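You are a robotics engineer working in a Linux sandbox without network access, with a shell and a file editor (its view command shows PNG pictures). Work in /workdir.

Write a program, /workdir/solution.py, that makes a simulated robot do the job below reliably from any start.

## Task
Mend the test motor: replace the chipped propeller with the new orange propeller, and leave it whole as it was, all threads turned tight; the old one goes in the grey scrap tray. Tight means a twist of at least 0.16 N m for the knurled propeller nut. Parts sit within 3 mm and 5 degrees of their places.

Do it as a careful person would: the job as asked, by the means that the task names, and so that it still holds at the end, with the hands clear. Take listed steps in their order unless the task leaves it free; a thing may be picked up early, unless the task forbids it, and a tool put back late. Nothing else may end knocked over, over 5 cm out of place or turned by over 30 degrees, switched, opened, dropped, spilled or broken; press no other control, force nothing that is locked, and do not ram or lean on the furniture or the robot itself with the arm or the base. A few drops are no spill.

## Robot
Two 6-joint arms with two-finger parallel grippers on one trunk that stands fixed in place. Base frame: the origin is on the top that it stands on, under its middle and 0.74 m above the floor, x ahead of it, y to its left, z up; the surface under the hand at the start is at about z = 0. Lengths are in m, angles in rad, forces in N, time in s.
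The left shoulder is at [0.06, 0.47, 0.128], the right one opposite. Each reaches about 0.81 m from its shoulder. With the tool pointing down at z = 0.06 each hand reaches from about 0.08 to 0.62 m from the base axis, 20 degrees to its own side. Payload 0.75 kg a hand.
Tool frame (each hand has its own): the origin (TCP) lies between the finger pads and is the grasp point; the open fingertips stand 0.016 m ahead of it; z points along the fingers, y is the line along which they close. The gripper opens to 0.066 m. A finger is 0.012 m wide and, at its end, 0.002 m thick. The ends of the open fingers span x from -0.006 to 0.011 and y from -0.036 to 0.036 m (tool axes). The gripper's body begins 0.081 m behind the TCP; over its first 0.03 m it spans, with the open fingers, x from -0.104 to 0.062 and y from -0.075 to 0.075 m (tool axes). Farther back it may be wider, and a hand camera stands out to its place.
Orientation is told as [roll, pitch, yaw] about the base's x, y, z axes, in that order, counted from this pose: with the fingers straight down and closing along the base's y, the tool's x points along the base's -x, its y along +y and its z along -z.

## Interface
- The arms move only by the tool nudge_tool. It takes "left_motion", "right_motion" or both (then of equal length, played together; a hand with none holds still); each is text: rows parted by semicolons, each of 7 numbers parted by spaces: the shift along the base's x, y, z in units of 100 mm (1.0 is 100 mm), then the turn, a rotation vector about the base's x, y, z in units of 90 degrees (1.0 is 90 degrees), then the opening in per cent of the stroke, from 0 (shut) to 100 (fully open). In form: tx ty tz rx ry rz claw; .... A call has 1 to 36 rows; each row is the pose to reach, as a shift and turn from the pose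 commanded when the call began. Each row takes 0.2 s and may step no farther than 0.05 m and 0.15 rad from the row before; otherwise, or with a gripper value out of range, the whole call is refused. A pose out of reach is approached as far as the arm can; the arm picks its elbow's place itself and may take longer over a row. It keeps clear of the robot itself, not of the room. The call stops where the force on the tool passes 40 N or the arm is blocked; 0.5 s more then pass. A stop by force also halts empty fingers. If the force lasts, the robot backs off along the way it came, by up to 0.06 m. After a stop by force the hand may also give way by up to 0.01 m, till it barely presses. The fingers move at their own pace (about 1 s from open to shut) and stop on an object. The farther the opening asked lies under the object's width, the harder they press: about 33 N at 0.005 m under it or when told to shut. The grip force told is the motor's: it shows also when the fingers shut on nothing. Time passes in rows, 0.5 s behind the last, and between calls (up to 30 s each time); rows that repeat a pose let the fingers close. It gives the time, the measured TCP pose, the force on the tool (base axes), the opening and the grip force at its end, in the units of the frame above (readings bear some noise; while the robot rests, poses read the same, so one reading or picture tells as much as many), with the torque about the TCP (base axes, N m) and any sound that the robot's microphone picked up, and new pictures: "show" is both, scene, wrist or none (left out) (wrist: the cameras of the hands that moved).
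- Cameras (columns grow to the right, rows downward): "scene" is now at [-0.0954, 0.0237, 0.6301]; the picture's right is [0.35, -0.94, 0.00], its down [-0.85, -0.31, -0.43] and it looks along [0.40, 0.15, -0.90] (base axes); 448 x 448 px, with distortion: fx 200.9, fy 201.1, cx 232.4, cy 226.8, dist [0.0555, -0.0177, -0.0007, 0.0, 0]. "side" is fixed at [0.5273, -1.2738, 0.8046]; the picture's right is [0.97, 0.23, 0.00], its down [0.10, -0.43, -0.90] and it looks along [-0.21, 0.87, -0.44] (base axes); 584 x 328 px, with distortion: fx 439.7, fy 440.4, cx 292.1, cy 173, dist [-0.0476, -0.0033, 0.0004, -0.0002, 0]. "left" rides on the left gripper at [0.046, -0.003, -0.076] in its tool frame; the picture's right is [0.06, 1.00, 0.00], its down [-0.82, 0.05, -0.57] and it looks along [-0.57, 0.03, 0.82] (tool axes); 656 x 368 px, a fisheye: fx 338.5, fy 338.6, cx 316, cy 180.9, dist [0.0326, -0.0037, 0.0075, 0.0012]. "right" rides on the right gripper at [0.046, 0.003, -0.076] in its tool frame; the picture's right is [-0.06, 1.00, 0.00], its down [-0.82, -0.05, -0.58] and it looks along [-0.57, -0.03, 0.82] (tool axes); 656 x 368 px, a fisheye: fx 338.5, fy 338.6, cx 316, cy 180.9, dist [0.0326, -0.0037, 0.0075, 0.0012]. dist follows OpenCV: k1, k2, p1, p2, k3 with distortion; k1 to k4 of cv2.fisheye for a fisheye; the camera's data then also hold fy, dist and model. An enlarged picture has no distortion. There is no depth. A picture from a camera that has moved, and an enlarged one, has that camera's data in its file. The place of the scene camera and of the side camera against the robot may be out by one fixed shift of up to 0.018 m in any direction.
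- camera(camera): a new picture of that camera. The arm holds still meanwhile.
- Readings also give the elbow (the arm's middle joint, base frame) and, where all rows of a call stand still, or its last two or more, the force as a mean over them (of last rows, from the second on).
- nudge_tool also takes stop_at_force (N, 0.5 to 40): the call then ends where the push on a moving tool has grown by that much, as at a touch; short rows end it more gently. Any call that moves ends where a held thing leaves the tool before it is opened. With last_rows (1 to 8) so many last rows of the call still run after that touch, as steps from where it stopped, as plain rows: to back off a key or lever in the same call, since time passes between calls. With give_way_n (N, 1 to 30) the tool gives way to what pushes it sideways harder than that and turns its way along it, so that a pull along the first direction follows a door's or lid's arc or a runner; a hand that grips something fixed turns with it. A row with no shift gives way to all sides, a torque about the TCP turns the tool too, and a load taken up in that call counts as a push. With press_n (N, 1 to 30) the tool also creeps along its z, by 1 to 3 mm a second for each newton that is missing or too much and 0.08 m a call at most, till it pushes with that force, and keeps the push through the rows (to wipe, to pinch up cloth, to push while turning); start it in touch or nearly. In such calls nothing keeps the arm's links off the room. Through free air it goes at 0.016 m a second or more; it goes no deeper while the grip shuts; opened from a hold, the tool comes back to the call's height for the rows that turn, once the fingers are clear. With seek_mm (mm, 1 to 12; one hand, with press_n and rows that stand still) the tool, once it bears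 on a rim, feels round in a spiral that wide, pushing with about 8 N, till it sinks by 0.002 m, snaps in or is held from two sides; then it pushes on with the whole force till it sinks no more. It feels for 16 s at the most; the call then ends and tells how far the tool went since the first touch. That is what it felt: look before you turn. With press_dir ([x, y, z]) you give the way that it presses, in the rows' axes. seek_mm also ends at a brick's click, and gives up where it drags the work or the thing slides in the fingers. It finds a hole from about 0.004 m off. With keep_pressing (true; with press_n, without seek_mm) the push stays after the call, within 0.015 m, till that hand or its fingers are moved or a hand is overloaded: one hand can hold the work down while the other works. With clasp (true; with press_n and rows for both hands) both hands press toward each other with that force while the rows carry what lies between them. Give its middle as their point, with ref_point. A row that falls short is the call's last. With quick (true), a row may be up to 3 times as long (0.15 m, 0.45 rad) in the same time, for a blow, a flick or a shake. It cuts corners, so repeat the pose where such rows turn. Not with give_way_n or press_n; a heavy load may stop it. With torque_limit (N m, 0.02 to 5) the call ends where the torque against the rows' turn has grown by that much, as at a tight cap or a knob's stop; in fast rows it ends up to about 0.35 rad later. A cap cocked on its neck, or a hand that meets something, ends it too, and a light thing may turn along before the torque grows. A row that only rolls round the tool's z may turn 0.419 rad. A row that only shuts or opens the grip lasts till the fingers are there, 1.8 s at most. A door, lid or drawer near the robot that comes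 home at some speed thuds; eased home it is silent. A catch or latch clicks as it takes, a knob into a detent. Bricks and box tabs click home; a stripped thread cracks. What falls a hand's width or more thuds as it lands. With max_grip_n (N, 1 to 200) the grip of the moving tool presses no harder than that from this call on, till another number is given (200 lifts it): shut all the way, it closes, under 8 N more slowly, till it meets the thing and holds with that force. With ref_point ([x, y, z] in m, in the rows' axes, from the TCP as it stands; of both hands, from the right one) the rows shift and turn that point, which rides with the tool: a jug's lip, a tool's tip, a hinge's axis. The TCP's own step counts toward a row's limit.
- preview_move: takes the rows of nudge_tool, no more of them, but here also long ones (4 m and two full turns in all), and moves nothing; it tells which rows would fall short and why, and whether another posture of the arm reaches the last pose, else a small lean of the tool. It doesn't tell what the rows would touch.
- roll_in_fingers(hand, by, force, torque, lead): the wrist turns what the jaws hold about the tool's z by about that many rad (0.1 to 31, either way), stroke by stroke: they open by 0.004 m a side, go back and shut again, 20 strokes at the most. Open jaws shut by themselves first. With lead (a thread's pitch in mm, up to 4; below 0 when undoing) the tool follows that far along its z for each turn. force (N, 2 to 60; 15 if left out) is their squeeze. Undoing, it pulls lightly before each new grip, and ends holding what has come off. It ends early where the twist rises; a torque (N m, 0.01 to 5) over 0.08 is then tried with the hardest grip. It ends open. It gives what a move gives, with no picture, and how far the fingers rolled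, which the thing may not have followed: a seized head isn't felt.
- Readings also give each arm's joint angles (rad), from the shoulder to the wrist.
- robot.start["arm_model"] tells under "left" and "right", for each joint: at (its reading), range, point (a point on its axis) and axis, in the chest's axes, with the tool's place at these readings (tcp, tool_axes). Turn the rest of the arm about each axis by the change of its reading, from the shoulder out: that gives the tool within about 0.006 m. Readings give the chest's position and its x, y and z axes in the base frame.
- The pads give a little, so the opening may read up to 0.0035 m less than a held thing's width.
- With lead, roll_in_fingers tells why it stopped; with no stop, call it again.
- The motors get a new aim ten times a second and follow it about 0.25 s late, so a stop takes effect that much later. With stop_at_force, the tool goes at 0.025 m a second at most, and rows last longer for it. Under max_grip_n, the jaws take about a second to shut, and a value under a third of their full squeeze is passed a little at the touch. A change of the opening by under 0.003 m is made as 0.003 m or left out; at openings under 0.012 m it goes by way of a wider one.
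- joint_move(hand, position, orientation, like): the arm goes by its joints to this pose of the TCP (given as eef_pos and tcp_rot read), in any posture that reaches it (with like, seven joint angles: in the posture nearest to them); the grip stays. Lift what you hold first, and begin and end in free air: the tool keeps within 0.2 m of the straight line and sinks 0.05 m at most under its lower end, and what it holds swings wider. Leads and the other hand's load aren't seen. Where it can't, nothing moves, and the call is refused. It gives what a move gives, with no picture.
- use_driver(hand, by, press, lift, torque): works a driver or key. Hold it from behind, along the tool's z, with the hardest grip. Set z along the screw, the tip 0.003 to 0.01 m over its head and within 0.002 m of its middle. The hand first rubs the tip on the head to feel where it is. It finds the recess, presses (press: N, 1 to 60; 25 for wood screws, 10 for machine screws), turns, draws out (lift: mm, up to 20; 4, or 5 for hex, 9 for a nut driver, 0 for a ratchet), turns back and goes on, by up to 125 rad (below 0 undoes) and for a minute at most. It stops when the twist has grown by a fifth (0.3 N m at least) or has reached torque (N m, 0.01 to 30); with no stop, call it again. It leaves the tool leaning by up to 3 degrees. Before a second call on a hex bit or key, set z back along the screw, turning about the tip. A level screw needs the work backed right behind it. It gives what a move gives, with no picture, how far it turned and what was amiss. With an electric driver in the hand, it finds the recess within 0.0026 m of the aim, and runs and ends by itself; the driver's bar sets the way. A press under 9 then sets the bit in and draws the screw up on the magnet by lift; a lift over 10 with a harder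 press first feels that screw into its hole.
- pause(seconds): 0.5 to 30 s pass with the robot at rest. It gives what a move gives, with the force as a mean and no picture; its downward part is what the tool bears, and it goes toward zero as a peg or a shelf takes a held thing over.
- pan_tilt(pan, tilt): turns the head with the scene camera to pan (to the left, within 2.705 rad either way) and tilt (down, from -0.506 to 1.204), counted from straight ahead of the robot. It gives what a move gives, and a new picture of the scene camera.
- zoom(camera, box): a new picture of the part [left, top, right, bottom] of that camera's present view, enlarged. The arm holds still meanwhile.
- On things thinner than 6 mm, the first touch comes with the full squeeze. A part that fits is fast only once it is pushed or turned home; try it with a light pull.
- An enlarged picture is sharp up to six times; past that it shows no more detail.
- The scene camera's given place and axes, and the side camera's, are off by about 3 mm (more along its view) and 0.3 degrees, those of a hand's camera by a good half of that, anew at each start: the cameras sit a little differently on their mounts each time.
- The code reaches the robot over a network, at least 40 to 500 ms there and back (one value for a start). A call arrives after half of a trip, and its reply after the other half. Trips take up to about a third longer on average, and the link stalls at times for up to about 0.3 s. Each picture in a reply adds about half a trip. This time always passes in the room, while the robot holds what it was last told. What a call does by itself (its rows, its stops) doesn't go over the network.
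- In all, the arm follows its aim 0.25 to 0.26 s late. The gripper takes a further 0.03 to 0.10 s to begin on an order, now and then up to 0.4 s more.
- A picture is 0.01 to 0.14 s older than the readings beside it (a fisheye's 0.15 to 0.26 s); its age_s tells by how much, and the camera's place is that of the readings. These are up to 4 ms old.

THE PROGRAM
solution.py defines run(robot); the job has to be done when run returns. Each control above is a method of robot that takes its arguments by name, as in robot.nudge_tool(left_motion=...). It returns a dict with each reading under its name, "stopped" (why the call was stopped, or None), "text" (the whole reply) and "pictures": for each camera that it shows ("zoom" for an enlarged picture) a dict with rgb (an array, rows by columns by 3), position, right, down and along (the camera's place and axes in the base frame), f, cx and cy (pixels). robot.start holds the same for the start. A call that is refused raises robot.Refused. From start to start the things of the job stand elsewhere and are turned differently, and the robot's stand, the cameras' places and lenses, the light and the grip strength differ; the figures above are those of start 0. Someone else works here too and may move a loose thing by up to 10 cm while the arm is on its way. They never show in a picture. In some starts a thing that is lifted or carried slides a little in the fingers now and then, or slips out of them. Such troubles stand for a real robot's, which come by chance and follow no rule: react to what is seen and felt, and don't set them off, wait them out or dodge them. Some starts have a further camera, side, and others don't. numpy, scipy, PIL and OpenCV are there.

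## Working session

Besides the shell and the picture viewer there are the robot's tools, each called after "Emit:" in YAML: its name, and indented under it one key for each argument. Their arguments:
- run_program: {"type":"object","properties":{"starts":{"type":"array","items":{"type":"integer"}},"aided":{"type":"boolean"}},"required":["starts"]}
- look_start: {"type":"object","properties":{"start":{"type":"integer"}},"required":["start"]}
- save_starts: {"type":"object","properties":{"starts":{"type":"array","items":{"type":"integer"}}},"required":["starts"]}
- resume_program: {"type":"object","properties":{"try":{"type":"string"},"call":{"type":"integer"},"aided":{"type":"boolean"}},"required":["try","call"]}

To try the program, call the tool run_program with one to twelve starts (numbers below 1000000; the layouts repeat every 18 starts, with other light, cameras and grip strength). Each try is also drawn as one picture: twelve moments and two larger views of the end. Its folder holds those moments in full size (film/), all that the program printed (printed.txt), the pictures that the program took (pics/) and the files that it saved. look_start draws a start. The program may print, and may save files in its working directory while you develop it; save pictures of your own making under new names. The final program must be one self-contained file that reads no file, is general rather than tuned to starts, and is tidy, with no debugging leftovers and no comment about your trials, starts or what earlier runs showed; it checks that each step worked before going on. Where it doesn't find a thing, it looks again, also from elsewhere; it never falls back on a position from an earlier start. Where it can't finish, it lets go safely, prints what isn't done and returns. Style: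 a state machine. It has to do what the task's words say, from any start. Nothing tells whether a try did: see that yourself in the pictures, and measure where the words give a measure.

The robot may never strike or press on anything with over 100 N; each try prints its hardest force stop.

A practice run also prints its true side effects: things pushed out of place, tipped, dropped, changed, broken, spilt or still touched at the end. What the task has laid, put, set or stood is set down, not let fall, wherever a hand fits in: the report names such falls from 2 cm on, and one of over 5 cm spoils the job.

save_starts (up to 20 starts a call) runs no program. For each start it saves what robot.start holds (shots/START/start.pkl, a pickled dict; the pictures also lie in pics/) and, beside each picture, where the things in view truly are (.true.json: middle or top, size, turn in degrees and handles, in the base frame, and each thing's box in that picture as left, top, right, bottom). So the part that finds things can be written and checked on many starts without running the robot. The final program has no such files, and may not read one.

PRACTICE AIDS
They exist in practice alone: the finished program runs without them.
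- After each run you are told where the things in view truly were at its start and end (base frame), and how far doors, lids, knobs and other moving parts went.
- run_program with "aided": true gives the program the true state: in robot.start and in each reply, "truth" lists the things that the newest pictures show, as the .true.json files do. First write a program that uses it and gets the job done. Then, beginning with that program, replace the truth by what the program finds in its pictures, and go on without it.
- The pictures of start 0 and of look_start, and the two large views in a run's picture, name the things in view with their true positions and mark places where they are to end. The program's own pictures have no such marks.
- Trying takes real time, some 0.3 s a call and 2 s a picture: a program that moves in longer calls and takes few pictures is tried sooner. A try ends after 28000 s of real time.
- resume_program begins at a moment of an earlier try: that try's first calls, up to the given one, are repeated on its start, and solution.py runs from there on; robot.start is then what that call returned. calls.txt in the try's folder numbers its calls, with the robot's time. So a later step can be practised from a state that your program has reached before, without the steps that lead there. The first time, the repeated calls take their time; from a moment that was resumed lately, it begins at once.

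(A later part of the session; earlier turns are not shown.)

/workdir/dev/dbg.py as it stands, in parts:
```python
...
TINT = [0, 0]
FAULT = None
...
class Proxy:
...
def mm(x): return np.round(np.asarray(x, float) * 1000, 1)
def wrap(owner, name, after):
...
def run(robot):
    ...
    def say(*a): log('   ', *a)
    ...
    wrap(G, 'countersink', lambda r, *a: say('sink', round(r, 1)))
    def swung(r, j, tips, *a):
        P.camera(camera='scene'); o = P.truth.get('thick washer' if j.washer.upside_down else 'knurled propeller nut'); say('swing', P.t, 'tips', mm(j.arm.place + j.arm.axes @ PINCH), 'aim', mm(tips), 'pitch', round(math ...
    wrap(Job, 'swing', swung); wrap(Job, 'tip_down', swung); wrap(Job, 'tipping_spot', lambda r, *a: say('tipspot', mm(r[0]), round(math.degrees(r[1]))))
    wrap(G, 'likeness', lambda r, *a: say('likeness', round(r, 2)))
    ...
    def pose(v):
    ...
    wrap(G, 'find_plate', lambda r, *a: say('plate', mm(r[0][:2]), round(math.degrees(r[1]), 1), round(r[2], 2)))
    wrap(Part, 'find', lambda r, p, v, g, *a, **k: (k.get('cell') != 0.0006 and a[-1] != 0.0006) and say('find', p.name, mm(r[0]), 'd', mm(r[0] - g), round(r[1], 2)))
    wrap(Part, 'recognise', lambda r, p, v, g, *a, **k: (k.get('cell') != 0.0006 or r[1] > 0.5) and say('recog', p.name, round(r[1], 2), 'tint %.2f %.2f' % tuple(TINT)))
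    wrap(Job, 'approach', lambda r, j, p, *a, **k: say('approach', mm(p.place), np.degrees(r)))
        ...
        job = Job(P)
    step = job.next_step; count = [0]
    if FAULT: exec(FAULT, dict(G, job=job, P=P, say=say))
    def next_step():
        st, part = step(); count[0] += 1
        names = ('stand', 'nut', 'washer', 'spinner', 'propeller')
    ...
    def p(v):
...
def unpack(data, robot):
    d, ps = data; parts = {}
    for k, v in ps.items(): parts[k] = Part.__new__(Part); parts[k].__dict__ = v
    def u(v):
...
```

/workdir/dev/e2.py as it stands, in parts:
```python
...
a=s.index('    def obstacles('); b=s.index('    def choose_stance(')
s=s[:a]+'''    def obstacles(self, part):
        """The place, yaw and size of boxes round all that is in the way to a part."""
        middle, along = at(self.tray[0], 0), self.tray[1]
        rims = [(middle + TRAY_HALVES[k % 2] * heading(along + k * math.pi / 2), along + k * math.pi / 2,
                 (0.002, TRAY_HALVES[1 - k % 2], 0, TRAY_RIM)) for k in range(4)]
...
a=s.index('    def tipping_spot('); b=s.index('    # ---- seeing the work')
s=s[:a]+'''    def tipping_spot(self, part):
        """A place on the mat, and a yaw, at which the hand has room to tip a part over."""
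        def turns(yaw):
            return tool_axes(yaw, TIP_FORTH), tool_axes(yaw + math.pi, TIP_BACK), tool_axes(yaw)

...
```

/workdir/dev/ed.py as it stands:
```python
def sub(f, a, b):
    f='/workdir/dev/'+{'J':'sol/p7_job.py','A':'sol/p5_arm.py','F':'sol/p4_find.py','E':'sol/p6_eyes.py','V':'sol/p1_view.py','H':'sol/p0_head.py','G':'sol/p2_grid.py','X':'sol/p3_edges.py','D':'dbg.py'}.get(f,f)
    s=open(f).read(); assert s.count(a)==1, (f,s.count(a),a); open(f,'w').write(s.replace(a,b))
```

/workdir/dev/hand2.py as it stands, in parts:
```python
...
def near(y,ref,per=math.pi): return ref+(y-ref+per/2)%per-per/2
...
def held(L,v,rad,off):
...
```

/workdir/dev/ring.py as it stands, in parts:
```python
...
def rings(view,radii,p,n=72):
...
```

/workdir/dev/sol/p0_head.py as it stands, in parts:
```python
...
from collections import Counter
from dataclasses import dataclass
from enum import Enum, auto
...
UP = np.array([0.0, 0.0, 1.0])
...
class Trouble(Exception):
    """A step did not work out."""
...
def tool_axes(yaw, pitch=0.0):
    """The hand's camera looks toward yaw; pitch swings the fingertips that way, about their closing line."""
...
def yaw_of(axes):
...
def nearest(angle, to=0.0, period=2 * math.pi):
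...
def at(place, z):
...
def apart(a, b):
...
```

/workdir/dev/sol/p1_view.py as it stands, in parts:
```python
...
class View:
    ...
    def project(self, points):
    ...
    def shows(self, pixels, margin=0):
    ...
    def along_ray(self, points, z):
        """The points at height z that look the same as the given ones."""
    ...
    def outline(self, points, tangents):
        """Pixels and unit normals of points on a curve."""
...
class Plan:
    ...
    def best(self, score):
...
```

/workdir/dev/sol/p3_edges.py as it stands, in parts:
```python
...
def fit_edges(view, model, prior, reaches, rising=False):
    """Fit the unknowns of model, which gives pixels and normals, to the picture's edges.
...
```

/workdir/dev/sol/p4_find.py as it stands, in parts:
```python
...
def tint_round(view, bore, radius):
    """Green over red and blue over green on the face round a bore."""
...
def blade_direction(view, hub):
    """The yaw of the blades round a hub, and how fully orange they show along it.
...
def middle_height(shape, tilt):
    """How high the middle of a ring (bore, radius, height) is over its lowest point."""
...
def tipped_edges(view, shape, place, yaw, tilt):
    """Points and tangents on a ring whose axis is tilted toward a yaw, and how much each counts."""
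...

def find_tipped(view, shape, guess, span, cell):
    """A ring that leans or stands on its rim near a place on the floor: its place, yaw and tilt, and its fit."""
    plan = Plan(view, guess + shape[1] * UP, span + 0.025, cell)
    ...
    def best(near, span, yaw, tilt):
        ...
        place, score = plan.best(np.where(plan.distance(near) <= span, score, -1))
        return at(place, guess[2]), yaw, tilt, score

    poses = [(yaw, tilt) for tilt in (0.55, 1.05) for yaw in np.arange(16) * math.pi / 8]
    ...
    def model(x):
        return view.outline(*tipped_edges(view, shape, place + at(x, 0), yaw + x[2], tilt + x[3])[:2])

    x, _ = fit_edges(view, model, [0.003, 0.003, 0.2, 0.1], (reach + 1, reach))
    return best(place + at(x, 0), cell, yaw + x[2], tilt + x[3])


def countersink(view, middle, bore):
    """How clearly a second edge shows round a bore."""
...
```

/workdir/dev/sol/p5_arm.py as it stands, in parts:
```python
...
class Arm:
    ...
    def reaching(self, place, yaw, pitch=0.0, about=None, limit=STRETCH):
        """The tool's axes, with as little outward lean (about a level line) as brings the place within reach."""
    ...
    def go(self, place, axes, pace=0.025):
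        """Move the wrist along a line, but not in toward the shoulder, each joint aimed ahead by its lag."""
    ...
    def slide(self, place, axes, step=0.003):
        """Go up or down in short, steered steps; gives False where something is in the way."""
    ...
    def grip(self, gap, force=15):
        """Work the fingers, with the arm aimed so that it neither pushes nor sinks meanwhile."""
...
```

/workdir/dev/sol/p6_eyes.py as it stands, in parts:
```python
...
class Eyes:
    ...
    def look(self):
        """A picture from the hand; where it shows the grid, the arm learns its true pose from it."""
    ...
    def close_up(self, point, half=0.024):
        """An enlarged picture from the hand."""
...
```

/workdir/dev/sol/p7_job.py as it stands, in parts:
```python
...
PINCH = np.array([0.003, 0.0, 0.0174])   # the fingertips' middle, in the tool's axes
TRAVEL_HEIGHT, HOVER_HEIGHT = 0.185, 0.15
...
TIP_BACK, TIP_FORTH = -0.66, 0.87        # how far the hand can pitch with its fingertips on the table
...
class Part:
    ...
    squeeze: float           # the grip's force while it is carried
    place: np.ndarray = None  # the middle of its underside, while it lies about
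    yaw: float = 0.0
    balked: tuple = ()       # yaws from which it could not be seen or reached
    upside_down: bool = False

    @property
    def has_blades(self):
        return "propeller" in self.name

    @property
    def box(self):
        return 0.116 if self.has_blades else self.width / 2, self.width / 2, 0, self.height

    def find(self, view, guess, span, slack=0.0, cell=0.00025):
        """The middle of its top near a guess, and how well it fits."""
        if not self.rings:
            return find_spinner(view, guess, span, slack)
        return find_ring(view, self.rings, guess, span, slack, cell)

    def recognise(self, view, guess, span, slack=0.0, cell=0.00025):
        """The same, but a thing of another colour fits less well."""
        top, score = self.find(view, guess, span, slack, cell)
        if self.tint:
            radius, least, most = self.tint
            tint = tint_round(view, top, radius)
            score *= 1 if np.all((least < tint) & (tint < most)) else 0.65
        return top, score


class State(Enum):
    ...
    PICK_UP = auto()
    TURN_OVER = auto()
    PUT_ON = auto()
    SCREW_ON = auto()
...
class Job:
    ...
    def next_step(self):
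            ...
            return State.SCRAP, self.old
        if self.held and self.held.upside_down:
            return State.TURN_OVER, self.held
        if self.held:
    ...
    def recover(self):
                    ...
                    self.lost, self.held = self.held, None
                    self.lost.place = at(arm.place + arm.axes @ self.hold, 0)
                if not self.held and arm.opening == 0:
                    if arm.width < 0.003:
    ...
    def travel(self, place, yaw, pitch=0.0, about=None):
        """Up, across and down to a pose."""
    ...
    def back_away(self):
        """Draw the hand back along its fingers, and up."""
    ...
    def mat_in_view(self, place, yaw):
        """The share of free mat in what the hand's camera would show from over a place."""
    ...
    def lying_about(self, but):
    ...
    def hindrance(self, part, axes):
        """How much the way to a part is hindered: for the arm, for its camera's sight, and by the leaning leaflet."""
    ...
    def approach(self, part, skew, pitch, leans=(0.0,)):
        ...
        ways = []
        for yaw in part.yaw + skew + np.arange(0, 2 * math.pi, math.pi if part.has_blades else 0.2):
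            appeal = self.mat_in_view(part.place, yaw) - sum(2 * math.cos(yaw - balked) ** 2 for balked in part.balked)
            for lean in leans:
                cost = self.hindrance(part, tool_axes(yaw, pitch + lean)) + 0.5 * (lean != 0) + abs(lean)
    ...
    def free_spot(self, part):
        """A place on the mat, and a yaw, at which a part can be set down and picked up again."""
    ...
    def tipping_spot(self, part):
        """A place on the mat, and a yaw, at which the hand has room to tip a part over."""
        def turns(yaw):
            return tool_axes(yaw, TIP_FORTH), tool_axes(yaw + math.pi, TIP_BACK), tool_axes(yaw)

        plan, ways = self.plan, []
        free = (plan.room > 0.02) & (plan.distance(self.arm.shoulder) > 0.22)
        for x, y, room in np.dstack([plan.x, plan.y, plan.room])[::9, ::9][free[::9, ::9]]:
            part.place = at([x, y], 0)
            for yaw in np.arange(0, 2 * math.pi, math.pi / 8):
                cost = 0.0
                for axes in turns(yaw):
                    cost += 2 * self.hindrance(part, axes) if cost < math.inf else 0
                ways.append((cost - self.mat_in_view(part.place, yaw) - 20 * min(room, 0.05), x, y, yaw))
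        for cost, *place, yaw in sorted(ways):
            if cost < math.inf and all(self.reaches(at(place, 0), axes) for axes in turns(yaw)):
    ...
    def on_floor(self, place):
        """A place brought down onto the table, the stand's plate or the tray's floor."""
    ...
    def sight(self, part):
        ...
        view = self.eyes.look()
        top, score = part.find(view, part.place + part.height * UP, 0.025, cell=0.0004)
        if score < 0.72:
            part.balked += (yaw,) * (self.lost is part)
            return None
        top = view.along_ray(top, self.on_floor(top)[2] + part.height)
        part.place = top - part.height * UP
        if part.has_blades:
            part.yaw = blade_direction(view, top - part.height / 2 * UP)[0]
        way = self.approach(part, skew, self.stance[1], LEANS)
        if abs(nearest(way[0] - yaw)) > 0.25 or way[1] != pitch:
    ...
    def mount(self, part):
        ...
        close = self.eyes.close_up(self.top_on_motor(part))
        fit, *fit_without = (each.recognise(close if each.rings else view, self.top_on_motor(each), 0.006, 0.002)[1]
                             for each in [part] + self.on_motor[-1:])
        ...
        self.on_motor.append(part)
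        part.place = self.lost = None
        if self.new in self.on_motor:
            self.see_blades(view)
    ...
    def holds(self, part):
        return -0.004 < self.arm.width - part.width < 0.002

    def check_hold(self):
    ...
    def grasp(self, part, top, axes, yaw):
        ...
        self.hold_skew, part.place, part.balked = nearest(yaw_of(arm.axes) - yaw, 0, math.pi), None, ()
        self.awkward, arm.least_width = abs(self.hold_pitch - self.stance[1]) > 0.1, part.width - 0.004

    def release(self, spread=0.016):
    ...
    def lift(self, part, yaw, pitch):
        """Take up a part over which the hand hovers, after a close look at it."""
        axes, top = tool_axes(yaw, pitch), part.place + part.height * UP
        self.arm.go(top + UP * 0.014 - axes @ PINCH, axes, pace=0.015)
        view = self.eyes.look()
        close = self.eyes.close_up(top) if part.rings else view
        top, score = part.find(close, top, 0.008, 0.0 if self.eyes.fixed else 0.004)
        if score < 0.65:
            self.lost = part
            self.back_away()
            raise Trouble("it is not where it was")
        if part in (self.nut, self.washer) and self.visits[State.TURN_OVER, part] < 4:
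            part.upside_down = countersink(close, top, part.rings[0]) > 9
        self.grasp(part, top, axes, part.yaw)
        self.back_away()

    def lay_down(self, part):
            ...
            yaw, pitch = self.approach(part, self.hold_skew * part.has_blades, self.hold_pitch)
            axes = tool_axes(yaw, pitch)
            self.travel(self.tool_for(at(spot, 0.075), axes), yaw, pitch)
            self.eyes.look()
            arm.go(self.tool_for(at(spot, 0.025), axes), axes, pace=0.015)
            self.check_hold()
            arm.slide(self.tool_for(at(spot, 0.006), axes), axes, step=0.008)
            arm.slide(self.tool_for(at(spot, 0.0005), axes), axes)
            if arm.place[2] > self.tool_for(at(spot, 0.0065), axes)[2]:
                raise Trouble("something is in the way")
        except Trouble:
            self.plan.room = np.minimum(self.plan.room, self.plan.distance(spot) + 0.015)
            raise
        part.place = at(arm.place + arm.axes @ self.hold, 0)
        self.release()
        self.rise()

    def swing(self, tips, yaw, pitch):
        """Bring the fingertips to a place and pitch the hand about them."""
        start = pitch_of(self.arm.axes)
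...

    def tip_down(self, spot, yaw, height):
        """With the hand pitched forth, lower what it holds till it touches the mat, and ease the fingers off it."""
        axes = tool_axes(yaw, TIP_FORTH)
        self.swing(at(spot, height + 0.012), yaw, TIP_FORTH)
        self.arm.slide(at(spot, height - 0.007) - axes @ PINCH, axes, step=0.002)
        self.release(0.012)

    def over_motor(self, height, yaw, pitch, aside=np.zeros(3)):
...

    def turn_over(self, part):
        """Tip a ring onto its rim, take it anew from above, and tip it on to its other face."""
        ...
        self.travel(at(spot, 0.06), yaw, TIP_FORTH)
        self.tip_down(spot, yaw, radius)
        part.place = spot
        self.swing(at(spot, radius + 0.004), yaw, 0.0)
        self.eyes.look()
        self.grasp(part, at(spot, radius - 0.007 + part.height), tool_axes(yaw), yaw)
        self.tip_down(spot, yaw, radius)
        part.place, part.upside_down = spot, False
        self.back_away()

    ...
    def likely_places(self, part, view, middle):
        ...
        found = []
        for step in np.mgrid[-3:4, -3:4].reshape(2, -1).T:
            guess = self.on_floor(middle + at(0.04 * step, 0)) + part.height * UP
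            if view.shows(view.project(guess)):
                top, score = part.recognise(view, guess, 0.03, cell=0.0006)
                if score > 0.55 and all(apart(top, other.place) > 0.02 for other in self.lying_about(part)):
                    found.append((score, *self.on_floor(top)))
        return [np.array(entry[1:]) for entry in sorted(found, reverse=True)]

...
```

```bash
cd /workdir/dev; cat > e21.py <<'E'
from ed import sub
sub('F','''def find_tipped(view, shape, guess, span, cell):
    """A ring that leans or stands on its rim near a place on the floor: its place, yaw and tilt, and its fit."""''','''def find_tipped(view, shape, guess, span, slack, cell):
    """A ring that leans or stands on its rim near a place on the floor: its place, yaw and tilt, and its fit."""''')
sub('F','''        return at(place, guess[2]), yaw, tilt, score
''','''        return at(place, near[2]), yaw, tilt, score
''')
sub('F','''        return view.outline(*tipped_edges(view, shape, place + at(x, 0), yaw + x[2], tilt + x[3])[:2])

    x, _ = fit_edges(view, model, [0.003, 0.003, 0.2, 0.1], (reach + 1, reach))
    return best(place + at(x, 0), cell, yaw + x[2], tilt + x[3])
''','''        return view.outline(*tipped_edges(view, shape, place + x[:3], yaw + x[3], tilt + x[4])[:2])

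    x, _ = fit_edges(view, model, [0.003, 0.003, max(slack, 1e-5), 0.2, 0.1], (reach + 1, reach))
    return best(place + x[:3], cell, yaw + x[3], tilt + x[4])
''')
sub('J','''    place: np.ndarray = None  # the middle of its underside, while it lies about
    yaw: float = 0.0
''','''    place: np.ndarray = None  # on the floor under its middle, while it lies about
    yaw: float = 0.0
    tilt: float = 0.0        # of its axis toward its yaw, where it leans or stands on its rim
''')
sub('J','''    @property
    def box(self):
        return 0.116 if self.has_blades else self.width / 2, self.width / 2, 0, self.height
''','''    @property
    def is_ring(self):
        return bool(self.rings) and not self.has_blades

    @property
    def shape(self):
        return self.rings[0], self.width / 2 - 0.0003, self.height

    @property
    def tallness(self):
        return 2 * middle_height(self.shape, self.tilt) if self.tilt else self.height

    @property
    def grip_widths(self):
        """Between which openings the fingers hold it."""
        return (self.height - 0.004, self.width + 0.004) if self.tilt else (self.width - 0.004, self.width + 0.002)

    @property
    def box(self):
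        return 0.116 if self.has_blades else self.width / 2, self.width / 2, 0, self.tallness
''')
sub('J','''    def recognise(self, view, guess, span, slack=0.0, cell=0.00025):
        """The same, but a thing of another colour fits less well."""
        top, score = self.find(view, guess, span, slack, cell)
        if self.tint:
            radius, least, most = self.tint
            tint = tint_round(view, top, radius)
            score *= 1 if np.all((least < tint) & (tint < most)) else 0.65
        return top, score
''','''    def recognise(self, view, guess, span, slack):
        """How well it fits near a guess, in shape and colour."""
        top, score = self.find(view, guess, span, slack)
        return score * self.tint_fit(view, top)

    def tint_fit(self, view, point):
        if not self.tint:
            return 1.0
        radius, least, most = self.tint
        tint = tint_round(view, point, radius)
        return 1.0 if np.all((least < tint) & (tint < most)) else 0.65

    def lie(self, view, guess, span, slack=0.0, cell=0.00025, enough=0.72):
        """The part as it seems to lie near a place on the floor, and how well that fits."""
        top, score = self.find(view, guess + self.height * UP, span, slack, cell)
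        if score < enough and self.is_ring:
            place, yaw, tilt, fit = find_tipped(view, self.shape, guess, span, slack, cell)
            if fit > score and tilt > 0.3:
                return replace(self, place=place, yaw=yaw, tilt=tilt), 1.1 * fit
        return replace(self, place=top - self.height * UP, tilt=0.0), score
''')
sub('H','from dataclasses import dataclass','from dataclasses import dataclass, replace')
sub('J','''    TURN_OVER = auto()
''','''    LAY_FLAT = auto()
    TURN_OVER = auto()
''')
sub('J','''        if self.held and self.held.upside_down:
''','''        if self.held and self.held.tilt:
            return State.LAY_FLAT, self.held
        if self.held and self.held.upside_down:
''')
sub('J','''                    self.lost.place = at(arm.place + arm.axes @ self.hold, 0)
''','''                    self.lost.place, self.lost.tilt = at(arm.place + arm.axes @ self.hold, 0), 0.0
                    arm.least_width = -1.0
''')
sub('J','''        for yaw in part.yaw + skew + np.arange(0, 2 * math.pi, math.pi if part.has_blades else 0.2):
            appeal = self.mat_in_view(part.place, yaw) - sum(2 * math.cos(yaw - balked) ** 2 for balked in part.balked)
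''','''        for yaw in part.yaw + skew + np.linspace(0, 2 * math.pi, 2 if part.has_blades else 32, endpoint=False):
            appeal = self.mat_in_view(part.place, yaw) - sum(2 * math.cos(yaw - balked) ** 2 for balked in part.balked)
            appeal -= min(abs(math.sin(2 * (yaw - part.yaw))), 0.5) + abs(math.sin(yaw - part.yaw)) if part.tilt else 0
''')
sub('J','''        top, score = part.find(view, part.place + part.height * UP, 0.025, cell=0.0004)
        if score < 0.72:
            part.balked += (yaw,) * (self.lost is part)
            return None
        top = view.along_ray(top, self.on_floor(top)[2] + part.height)
        part.place = top - part.height * UP
        if part.has_blades:
            part.yaw = blade_direction(view, top - part.height / 2 * UP)[0]
        way =''','''        seen, score = part.lie(view, part.place, 0.025, cell=0.0004)
        if score < 0.72:
            part.balked += (yaw,) * (self.lost is part)
            return None
        middle = view.along_ray(seen.place + seen.tallness / 2 * UP, self.on_floor(seen.place)[2] + seen.tallness / 2)
        part.place, part.tilt = middle - seen.tallness / 2 * UP, seen.tilt
        part.yaw = blade_direction(view, middle)[0] if part.has_blades else seen.yaw
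        way =''')
sub('J','''each.recognise(close if each.rings else view, self.top_on_motor(each), 0.006, 0.002)[1]''','''each.recognise(close if each.rings else view, self.top_on_motor(each), 0.006, 0.002)''')
sub('J','''        part.place = self.lost = None
        if self.new''','''        part.place, part.tilt, self.lost = None, 0.0, None
        if self.new''')
sub('J','''        return -0.004 < self.arm.width - part.width < 0.002
''','''        return part.grip_widths[0] < self.arm.width < part.grip_widths[1]
''')
sub('J','''> 0.1, part.width - 0.004
''','''> 0.1, part.grip_widths[0]

    def grasp_tipped(self, part, middle, axes):
        """Take a ring that leans or stands on its rim, and note the pitch at which it would be level."""
        self.grasp(part, middle + 0.007 * axes[:, 2] + part.height * UP, axes, part.yaw)
        level = self.hold_pitch + math.copysign(part.tilt, math.cos(yaw_of(axes) - part.yaw))
        self.hold_pitch = float(np.clip(nearest(level, (TIP_BACK + TIP_FORTH) / 2, math.pi), TIP_BACK, TIP_FORTH))
''')
sub('J','''        axes, top = tool_axes(yaw, pitch), part.place + part.height * UP
        self.arm.go(top + UP * 0.014 - axes @ PINCH, axes, pace=0.015)
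        view = self.eyes.look()
        close = self.eyes.close_up(top) if part.rings else view
        top, score = part.find(close, top, 0.008, 0.0 if self.eyes.fixed else 0.004)
        if score < 0.65:
            self.lost = part
            self.back_away()
            raise Trouble("it is not where it was")
        if part in (self.nut, self.washer) and self.visits[State.TURN_OVER, part] < 4:
            part.upside_down = countersink(close, top, part.rings[0]) > 9
        self.grasp(part, top, axes, part.yaw)
        self.back_away()
''','''        axes = tool_axes(yaw, pitch)
        self.arm.go(part.place + UP * (part.tallness + 0.014) - axes @ PINCH, axes, pace=0.015)
        view = self.eyes.look()
        close = self.eyes.close_up(part.place + part.height * UP) if part.rings else view
        seen, score = part.lie(close, part.place, 0.008, 0.0 if self.eyes.fixed else 0.004, enough=0.65)
        if score < 0.65:
            self.lost = part
            self.back_away()
            raise Trouble("it is not where it was")
        part.yaw, part.tilt, top = seen.yaw, seen.tilt, seen.place + part.height * UP
        if part.tilt:
            self.grasp_tipped(part, seen.place + part.tallness / 2 * UP, axes)
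        else:
            if part.is_ring and self.visits[State.TURN_OVER, part] < 4:
                part.upside_down = countersink(close, top, part.rings[0]) > 9
            self.grasp(part, top, axes, part.yaw)
        self.back_away()
''')
sub('J','''    def tip_down(self, spot, yaw, height):
        """With the hand pitched forth, lower what it holds till it touches the mat, and ease the fingers off it."""
        axes = tool_axes(yaw, TIP_FORTH)
        self.swing(at(spot, height + 0.012), yaw, TIP_FORTH)
        self.arm.slide(at(spot, height - 0.007) - axes @ PINCH, axes, step=0.002)
        self.release(0.012)
''','''    def tip_down(self, part, spot, yaw, pitch):
        """Pitch the hand, lower the ring that it holds till it touches the mat, and ease the fingers off it."""
        axes, radius = tool_axes(yaw, pitch), part.width / 2
        self.swing(at(spot, radius + 0.012), yaw, pitch)
        self.arm.slide(at(spot, radius - 0.007) - axes @ PINCH, axes, step=0.002)
        self.release(0.012)
        part.place, part.tilt = spot, 0.0
''')
sub('J','''    def turn_over(self, part):''','''    def lay_flat(self, part):
        spot, yaw = self.tipping_spot(part)
        yaw += math.pi * (self.hold_pitch < 0)
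        self.travel(at(spot, 0.06), yaw, self.hold_pitch)
        self.eyes.look()
        self.tip_down(part, spot, yaw, self.hold_pitch)
        self.back_away()

    def turn_over(self, part):''')
sub('J','''        self.tip_down(spot, yaw, radius)
        part.place = spot
        self.swing(at(spot, radius + 0.004), yaw, 0.0)
        self.eyes.look()
        self.grasp(part, at(spot, radius - 0.007 + part.height), tool_axes(yaw), yaw)
        self.tip_down(spot, yaw, radius)
        part.place, part.upside_down = spot, False
''','''        self.tip_down(part, spot, yaw, TIP_FORTH)
        self.swing(at(spot, radius + 0.004), yaw, 0.0)
        self.eyes.look()
        part.yaw, part.tilt, part.upside_down = yaw, math.pi / 2, False
        self.grasp_tipped(part, at(spot, radius), tool_axes(yaw))
        self.tip_down(part, spot, yaw, TIP_FORTH)
''')
sub('J','''        for step in np.mgrid[-3:4, -3:4].reshape(2, -1).T:
            guess = self.on_floor(middle + at(0.04 * step, 0)) + part.height * UP
            if view.shows(view.project(guess)):
                top, score = part.recognise(view, guess, 0.03, cell=0.0006)
                if score > 0.55 and all(apart(top, other.place) > 0.02 for other in self.lying_about(part)):
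                    found.append((score, *self.on_floor(top)))
''','''        for step in np.mgrid[-2:3, -2:3].reshape(2, -1).T:
            guess = self.on_floor(middle + at(0.055 * step, 0))
            if view.shows(view.project(guess)):
                seen, score = part.lie(view, guess, 0.04, cell=0.0007)
                score *= part.tint_fit(view, seen.place + part.height * UP)
                if score > 0.6 and all(apart(seen.place, other.place) > 0.02 for other in self.lying_about(part)):
                    found.append((score, *self.on_floor(seen.place)))
''')
sub('D','''    wrap(Part, 'recognise', lambda r, p, v, g, *a, **k: (k.get('cell') != 0.0006 or r[1] > 0.5) and say('recog', p.name, round(r[1], 2), 'tint %.2f %.2f' % tuple(TINT)))''','''    wrap(Part, 'recognise', lambda r, p, v, g, *a, **k: say('recog', p.name, round(r, 2), 'tint %.2f %.2f' % tuple(TINT)))
    wrap(Part, 'lie', lambda r, p, v, g, *a, **k: (k.get('cell') != 0.0007 or r[1] > 0.55) and (r[0].tilt or k.get('cell') == 0.0007) and say('lie', p.name, mm(r[0].place), round(math.degrees(r[0].yaw)), round(math.degrees(r[0].tilt)), round(r[1], 2)))''')
sub('D','''(k.get('cell') != 0.0006 and a[-1] != 0.0006)''','''(k.get('cell') != 0.0006 and a[-1] != 0.0007)''')
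sub('D','''    def swung(r, j, tips, *a):
''','''    def swung(r, j, tips, *a):
        if isinstance(tips, Part): tips = a[0]
''')
sub('D','''parts[k].__dict__ = v''','''parts[k].__dict__ = dict(v, tilt=v.get('tilt', 0.0))''')
E
python3 e21.py; grep -n "0.55" sol/p7_job.py; awk 'length>120{print FILENAME": "FNR": "length}' sol/*.py
```

```text
21:BRASS = 0.007, (0.55, 0), (9, 0.62)
373:            found = score > 0.55
892:        if (score < 0.55 or not self.in_tray(top)) and self.visits[State.INSPECT, None] == 1:
```

```bash
cd /workdir/dev; cat > e22.py <<'E'
from ed import sub
sub('J','''            part.place = at([x, y], 0)
            for yaw in np.arange(0, 2 * math.pi, math.pi / 8):
                cost = 0.0
                for axes in turns(yaw):
                    cost += 2 * self.hindrance(part, axes) if cost < math.inf else 0
                ways.append((cost - self.mat_in_view(part.place, yaw) - 20 * min(room, 0.05), x, y, yaw))
''','''            laid = replace(part, place=at([x, y], 0))
            for yaw in np.arange(0, 2 * math.pi, math.pi / 8):
                cost = 0.0
                for axes in turns(yaw):
                    cost += 2 * self.hindrance(laid, axes) if cost < math.inf else 0
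                ways.append((cost - self.mat_in_view(laid.place, yaw) - 20 * min(room, 0.05), x, y, yaw))
''')
sub('J','''        spot, yaw = self.tipping_spot(part)
        part.place, radius = spot, part.width / 2
''','''        spot, yaw = self.tipping_spot(part)
        part.place, radius = spot, part.width / 2
''')
sub('J','''        def turns(yaw):
            return tool_axes(yaw, TIP_FORTH), tool_axes(yaw + math.pi, TIP_BACK), tool_axes(yaw)

        plan, ways = self.plan, []
''','''        def turns(yaw):
            return tool_axes(yaw, TIP_FORTH), tool_axes(yaw + math.pi, TIP_BACK), tool_axes(yaw)

        plan, ways, part.place = self.plan, [], None
''')
sub('D','''    step = job.next_step; count = [0]
    if FAULT: exec(FAULT, dict(G, job=job, P=P, say=say))
''','''    if FAULT: exec(FAULT, dict(G, job=job, P=P, say=say))
    step = job.next_step; count = [0]
''')
E
python3 e22.py
cat > f_loop.py <<'E'
import random
rnd = random.Random(int(abs(P.start['left_eef_pos'][0]) * 1e6) + 1)
WHICH = job.nut
ROUNDS = 6
n = [0]
_sa, _ns, _search = job.set_aside, job.next_step, job.search
def truth(tag):
    P.camera(camera='scene'); P.camera(camera='left')
    o = P.truth.get('knurled propeller nut' if WHICH is job.nut else 'thick washer')
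    say(tag, n[0], P.t, o and (o['t'], np.round(np.array(o['centre']) * 1000, 1), round(o['yaw']), round(o['tilt'])), 'stand', np.round(job.stand * 1000))
def set_aside(part):
    if part is not WHICH or job.awkward and n[0]: return _sa(part)
    if n[0] >= ROUNDS: raise SystemExit
    n[0] += 1
    job.visits.clear()
    arm = job.arm
    spot, _ = job.free_spot(part)
    job.travel(at(job.stand, TRAVEL_HEIGHT), *job.stance)
    way = at(spot - job.stand, 0); far = np.linalg.norm(way); d = rnd.uniform(0, 0.09)
    _f = arm.follow
    def follow(aims, *a, **k):
        k0 = int(d / 0.025)
        aims = (aims + [aims[-1]] * 4)[:k0 + 5]
        arm.least_width = -1; arm.opening = 50
        return _f(aims, [0] * k0 + [50] * (len(aims) - k0))
    arm.follow = follow
    try:
        p = at(spot, TRAVEL_HEIGHT); arm.go(p, arm.reaching(p, *job.stance))
    except Trouble: pass
    finally: del arm.follow
    arm.grip(0); P.pause(seconds=3)
    raise Trouble('DROPPED')
def search(part):
    try: return _search(part)
    finally:
        truth('AFTER_SEARCH')
        if job.visits[State.SEARCH, part] > 2 and job.lost: raise SystemExit
def next_step():
    if n[0] and not job.lost and not job.held and WHICH not in job.on_motor: return State.PICK_UP, WHICH
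    return _ns()
job.set_aside, job.next_step, job.search = set_aside, next_step, search
E
FAULT=f_loop.py ./build.sh dev
```

```text
(no output)
```

Emit:
run_program:
  starts: [0,1,2,3,4,5]
  aided: true

```text
start 0: the program ran to its end; ended at 962 s after 465 calls; force stops 0; side effects: ms nut on the floor; picture: runs/057_start0/film.png
truly, at the start (base frame, m): motor test stand middle [0.325, 0.084, 0.061], turned -130.0 degrees; orange propeller middle [0.293, 0.359, 0.006], turned -160.0 degrees; white spinner cone middle [0.325, 0.084, 0.115], turned -130.0 degrees; chipped propeller middle [0.331, 0.092, 0.083], turned -130.0 degrees; scrap top [0.219, -0.121, 0.004], turned -94.0 degrees; grey scrap tray middle [0.219, -0.121, 0.011], turned -94.0 degrees; yellow supply lead middle [0.266, -0.25, 0.003]; leaflet middle [0.573, 0.118, 0.133], turned -95.0 degrees; yellow plug middle [0.305, -0.29, 0.006], turned -90.0 degrees; white plug middle [0.325, -0.343, 0.006], turned -90.0 degrees
truly, at the end (base frame, m): motor test stand middle [0.324, 0.084, 0.061], turned -130.0 degrees; orange propeller middle [0.293, 0.359, 0.006], turned -160.0 degrees; thick washer middle [0.324, 0.084, 0.093], turned -106.0 degrees; knurled propeller nut middle [-0.173, 0.555, -0.733], turned 31.0 degrees; white spinner cone middle [0.333, 0.235, 0.024], turned -146.0 degrees; chipped propeller middle [0.325, 0.094, 0.083], turned -96.0 degrees; scrap top [0.219, -0.121, 0.004], turned -94.0 degrees; white plug middle [0.325, -0.447, 0.006], turned -90.0 degrees; white lead middle [0.229, -0.395, 0.002]; red plug middle [0.328, -0.493, 0.006], turned -90.0 degrees; white plug middle [0.325, -0.343, 0.006], turned -90.0 degrees; grey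 scrap tray middle [0.219, -0.121, 0.011], turned -94.0 degrees; yellow plug middle [0.305, -0.29, 0.006], turned -90.0 degrees; leaflet middle [0.573, 0.118, 0.133], turned -95.0 degrees; yellow supply lead middle [0.266, -0.25, 0.003]; purple hard-case pack middle [0.422, -0.625, 0.028], turned -90.0 degrees
SET_ASIDE (nut): DROPPED
SEARCH (nut): it cannot be found
SET_ASIDE (nut): DROPPED
SEARCH (nut): it cannot be found
SEARCH (nut): it cannot be found

start 1: the program ran to its end; ended at 937 s after 562 calls; force stops 0; side effects: none; picture: runs/057_start1/film.png
truly, at the start (base frame, m): motor test stand middle [0.273, 0.125, 0.061], turned -114.0 degrees; orange propeller middle [0.361, 0.307, 0.006], turned -30.0 degrees; white spinner cone middle [0.273, 0.125, 0.115], turned -114.0 degrees; chipped propeller middle [0.277, 0.134, 0.083], turned -114.0 degrees; scrap top [0.241, -0.099, 0.004], turned -62.0 degrees; red plug middle [0.378, -0.493, 0.006], turned -90.0 degrees; white plug middle [0.374, -0.447, 0.006], turned -90.0 degrees; white plug middle [0.374, -0.343, 0.006], turned -90.0 degrees; purple hard-case pack middle [0.472, -0.625, 0.028], turned -90.0 degrees; white lead middle [0.279, -0.395, 0.002]; yellow plug middle [0.355, -0.29, 0.006], turned -90.0 degrees; yellow supply lead middle [0.316, -0.251, 0.003]
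truly, at the end (base frame, m): motor test stand middle [0.273, 0.125, 0.061], turned -114.0 degrees; orange propeller middle [0.337, 0.163, 0.041], turned -112.0 degrees; thick washer middle [0.272, 0.125, 0.093], turned -108.0 degrees; knurled propeller nut middle [0.044, -0.039, 0.013], turned -179.0 degrees; white spinner cone middle [0.433, 0.136, 0.024], turned 67.0 degrees; chipped propeller middle [0.276, 0.134, 0.083], turned -108.0 degrees; scrap top [0.244, -0.106, 0.004], turned -64.0 degrees; red plug middle [0.378, -0.493, 0.006], turned -90.0 degrees; white plug middle [0.374, -0.447, 0.006], turned -90.0 degrees; white plug middle [0.374, -0.343, 0.006], turned -90.0 degrees; white lead middle [0.279, -0.395, 0.002]; purple hard-case pack middle [0.472, -0.625, 0.028], turned -90.0 degrees; yellow plug middle [0.355, -0.29, 0.006], turned -90.0 degrees; yellow supply lead middle [0.316, -0.251, 0.003]; grey scrap tray middle [0.244, -0.106, 0.011], turned -64.0 degrees; leaflet middle [0.621, 0.043, 0.133], turned -93.0 degrees
SET_ASIDE (nut): DROPPED
SET_ASIDE (nut): DROPPED
PICK_UP (nut): the fingers met something
SET_ASIDE (nut): DROPPED
PICK_UP (nut): the fingers met something
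SET_ASIDE (nut): DROPPED
SEARCH (nut): it cannot be found
PICK_UP (nut): it is not where it was

start 2: the program ran to its end; ended at 643 s after 276 calls; force stops 0; side effects: none; picture: runs/057_start2/film.png
truly, at the start (base frame, m): motor test stand middle [0.376, 0.106, 0.061], turned -44.0 degrees; orange propeller middle [0.288, 0.234, 0.006], turned 177.0 degrees; white spinner cone middle [0.376, 0.106, 0.115], turned -44.0 degrees; chipped propeller middle [0.369, 0.113, 0.083], turned -44.0 degrees; scrap top [0.215, -0.078, 0.004], turned -105.0 degrees; grey scrap tray middle [0.215, -0.078, 0.011], turned -105.0 degrees; yellow supply lead middle [0.266, -0.201, 0.003]; yellow plug middle [0.305, -0.24, 0.006], turned -90.0 degrees; leaflet middle [0.593, 0.125, 0.133], turned -91.0 degrees; white plug middle [0.324, -0.293, 0.006], turned -90.0 degrees; white lead middle [0.229, -0.345, 0.002]; white plug middle [0.324, -0.397, 0.006], turned -90.0 degrees
truly, at the end (base frame, m): motor test stand middle [0.376, 0.106, 0.061], turned -44.0 degrees; orange propeller middle [0.288, 0.234, 0.006], turned 177.0 degrees; thick washer middle [0.376, 0.106, 0.093], turned -48.0 degrees; knurled propeller nut middle [0.229, 0.043, 0.013], turned 44.0 degrees; white spinner cone middle [0.21, 0.017, 0.024], turned -150.0 degrees; chipped propeller middle [0.369, 0.113, 0.083], turned -48.0 degrees; scrap top [0.215, -0.078, 0.004], turned -105.0 degrees; red plug middle [0.328, -0.443, 0.006], turned -90.0 degrees; white plug middle [0.324, -0.397, 0.006], turned -90.0 degrees; leaflet middle [0.593, 0.125, 0.133], turned -91.0 degrees; white lead middle [0.229, -0.345, 0.002]; grey scrap tray middle [0.215, -0.078, 0.011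], turned -105.0 degrees; white plug middle [0.324, -0.293, 0.006], turned -90.0 degrees; purple hard-case pack middle [0.422, -0.575, 0.028], turned -90.0 degrees; yellow plug middle [0.305, -0.24, 0.006], turned -90.0 degrees; yellow supply lead middle [0.266, -0.201, 0.003]
SET_ASIDE (nut): DROPPED
SEARCH (nut): it cannot be found
SEARCH (nut): it cannot be found

start 3: the program ran to its end; ended at 1245 s after 818 calls; force stops 0; side effects: ms nut was dropped, not set down; picture: runs/057_start3/film.png
truly, at the start (base frame, m): motor test stand middle [0.255, 0.153, 0.061], turned -86.0 degrees; orange propeller middle [0.361, 0.317, 0.006], turned 153.0 degrees; white spinner cone middle [0.255, 0.153, 0.115], turned -86.0 degrees; chipped propeller middle [0.254, 0.163, 0.083], turned -86.0 degrees; scrap top [0.226, -0.038, 0.004], turned -87.0 degrees; white plug middle [0.324, -0.447, 0.006], turned -90.0 degrees; red plug middle [0.328, -0.493, 0.006], turned -90.0 degrees; purple hard-case pack middle [0.422, -0.625, 0.028], turned -90.0 degrees; white plug middle [0.324, -0.343, 0.006], turned -90.0 degrees; white lead middle [0.229, -0.395, 0.002]; yellow plug middle [0.305, -0.29, 0.006], turned -90.0 degrees; yellow supply lead middle [0.266, -0.251, 0.003]
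truly, at the end (base frame, m): motor test stand middle [0.255, 0.154, 0.061], turned -86.0 degrees; orange propeller middle [0.361, 0.321, 0.006], turned 138.0 degrees; thick washer middle [0.254, 0.154, 0.093], turned -97.0 degrees; knurled propeller nut middle [0.258, 0.154, 0.125], turned -47.0 degrees; white spinner cone middle [0.41, 0.11, 0.024], turned -67.0 degrees; chipped propeller middle [0.257, 0.163, 0.083], turned -107.0 degrees; scrap top [0.226, -0.038, 0.004], turned -87.0 degrees; white plug middle [0.324, -0.447, 0.006], turned -90.0 degrees; red plug middle [0.328, -0.493, 0.006], turned -90.0 degrees; purple hard-case pack middle [0.422, -0.625, 0.028], turned -90.0 degrees; white plug middle [0.324, -0.343, 0.006], turned -90.0 degrees; white lead middle [0.229, -0.395, 0.002]; yellow plug middle [0.305, -0.29, 0.006], turned -90.0 degrees; yellow supply lead middle [0.266, -0.251, 0.003]
SET_ASIDE (nut): DROPPED
SET_ASIDE (nut): DROPPED
SET_ASIDE (nut): DROPPED
TURN_OVER (nut): it is not where it was
SET_ASIDE (nut): DROPPED
SEARCH (nut): it cannot be found
SET_ASIDE (nut): DROPPED
SEARCH (nut): it cannot be found
TAKE_OFF (nut): the motor does not show where it was
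TAKE_OFF (nut): the motor does not show where it was
TAKE_OFF (nut): the motor does not show where it was
TAKE_OFF (nut): the motor does not show where it was
TAKE_OFF (nut): the motor does not show where it was
TAKE_OFF (nut): the motor does not show where it was
TAKE_OFF (nut): the motor does not show where it was
TAKE_OFF (nut): the motor does not show where it was
TAKE_OFF (nut): the motor does not show where it was
TAKE_OFF (nut): the motor does not show where it was
Not done: the new propeller is not on the motor; the spinner is not on the motor; the chipped propeller is not in the tray; the nut is not tight; the spinner has not snapped home.

start 4: the program ran to its end; ended at 1357 s after 775 calls; force stops 0; side effects: ms nut was dropped, not set down; picture: runs/057_start4/film.png
truly, at the start (base frame, m): motor test stand middle [0.431, 0.086, 0.061], turned -88.0 degrees; orange propeller middle [0.457, 0.284, 0.006], turned -99.0 degrees; white spinner cone middle [0.431, 0.086, 0.115], turned -88.0 degrees; chipped propeller middle [0.431, 0.096, 0.083], turned -88.0 degrees; scrap top [0.287, -0.06, 0.004], turned -97.0 degrees; grey scrap tray middle [0.287, -0.06, 0.011], turned -97.0 degrees; yellow supply lead middle [0.316, -0.251, 0.003]; yellow plug middle [0.355, -0.29, 0.006], turned -90.0 degrees; white plug middle [0.374, -0.343, 0.006], turned -90.0 degrees; leaflet middle [0.636, -0.004, 0.133], turned -87.0 degrees; white lead middle [0.279, -0.395, 0.002]
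truly, at the end (base frame, m): motor test stand middle [0.43, 0.088, 0.061], turned -89.0 degrees; orange propeller middle [0.457, 0.284, 0.006], turned -99.0 degrees; thick washer middle [0.43, 0.088, 0.093], turned -111.0 degrees; knurled propeller nut middle [0.513, 0.068, 0.007], turned 114.0 degrees; white spinner cone middle [0.299, 0.177, 0.024], turned -119.0 degrees; chipped propeller middle [0.434, 0.097, 0.083], turned -116.0 degrees; scrap top [0.286, -0.075, 0.004], turned -101.0 degrees; white lead middle [0.279, -0.395, 0.002]; grey scrap tray middle [0.286, -0.075, 0.011], turned -101.0 degrees; leaflet middle [0.636, -0.004, 0.133], turned -87.0 degrees; white plug middle [0.374, -0.447, 0.006], turned -90.0 degrees; red plug middle [0.378, -0.493, 0.006], turned -90.0 degrees; white plug middle [0.374, -0.343, 0.006], turned -90.0 degrees; yellow plug middle [0.355, -0.29, 0.006], turned -90.0 degrees; yellow supply lead middle [0.316, -0.251, 0.003]; purple hard-case pack middle [0.472, -0.625, 0.028], turned -90.0 degrees
SET_ASIDE (nut): DROPPED
PICK_UP (nut): a move was stopped (stopped in row 7 (left hand): the held thing left the tool; the commanded pose is now the measured one)
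SET_ASIDE (nut): DROPPED
PICK_UP (nut): the fingers met something
PICK_UP (nut): the fingers met something
PICK_UP (nut): the fingers met something
SET_ASIDE (nut): DROPPED
SEARCH (nut): it cannot be found
SET_ASIDE (nut): DROPPED
SET_ASIDE (nut): DROPPED
While looking for the nut: the hand cannot get at that place
SEARCH (nut): it cannot be found
While looking for the nut: the hand cannot get at that place
While looking for the nut: the hand cannot get at that place
SEARCH (nut): it cannot be found
While looking for the nut: the hand cannot get at that place

start 5: the program ran to its end; ended at 258 s after 188 calls; force stops 0; side effects: ms nut is still touched; picture: runs/057_start5/film.png
truly, at the start (base frame, m): motor test stand middle [0.388, 0.048, 0.061], turned -82.0 degrees; orange propeller middle [0.255, 0.214, 0.006], turned 178.0 degrees; white spinner cone middle [0.388, 0.048, 0.115], turned -82.0 degrees; chipped propeller middle [0.386, 0.058, 0.083], turned -82.0 degrees; scrap top [0.194, -0.119, 0.004], turned -84.0 degrees; grey scrap tray middle [0.194, -0.119, 0.011], turned -84.0 degrees; yellow supply lead middle [0.266, -0.25, 0.003]; yellow plug middle [0.305, -0.29, 0.006], turned -90.0 degrees; leaflet middle [0.597, 0.072, 0.133], turned -92.0 degrees; white plug middle [0.325, -0.343, 0.006], turned -90.0 degrees; white lead middle [0.229, -0.395, 0.002]
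truly, at the end (base frame, m): motor test stand middle [0.387, 0.048, 0.061], turned -82.0 degrees; orange propeller middle [0.255, 0.214, 0.006], turned 178.0 degrees; thick washer middle [0.387, 0.048, 0.093], turned -82.0 degrees; knurled propeller nut middle [0.388, 0.044, 0.173], turned 30.0 degrees; white spinner cone middle [0.239, 0.11, 0.024], turned -127.0 degrees; chipped propeller middle [0.386, 0.058, 0.083], turned -82.0 degrees; scrap top [0.194, -0.119, 0.004], turned -84.0 degrees; leaflet middle [0.597, 0.072, 0.133], turned -92.0 degrees; white plug middle [0.325, -0.447, 0.006], turned -90.0 degrees; white lead middle [0.229, -0.395, 0.002]; red plug middle [0.328, -0.493, 0.006], turned -90.0 degrees; white plug middle [0.325, -0.343, 0.006], turned -90.0 degrees; yellow plug middle [0.305, -0.29, 0.006], turned -90.0 degrees; grey scrap tray middle [0.194, -0.119, 0.011], turned -84.0 degrees; yellow supply lead middle [0.266, -0.25, 0.003]; purple hard-case pack middle [0.422, -0.625, 0.028], turned -90.0 degrees
SET_ASIDE (nut): DROPPED
SET_ASIDE (nut): DROPPED
SET_ASIDE (nut): DROPPED
SET_ASIDE (nut): DROPPED
SET_ASIDE (nut): DROPPED
SET_ASIDE (nut): DROPPED
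```

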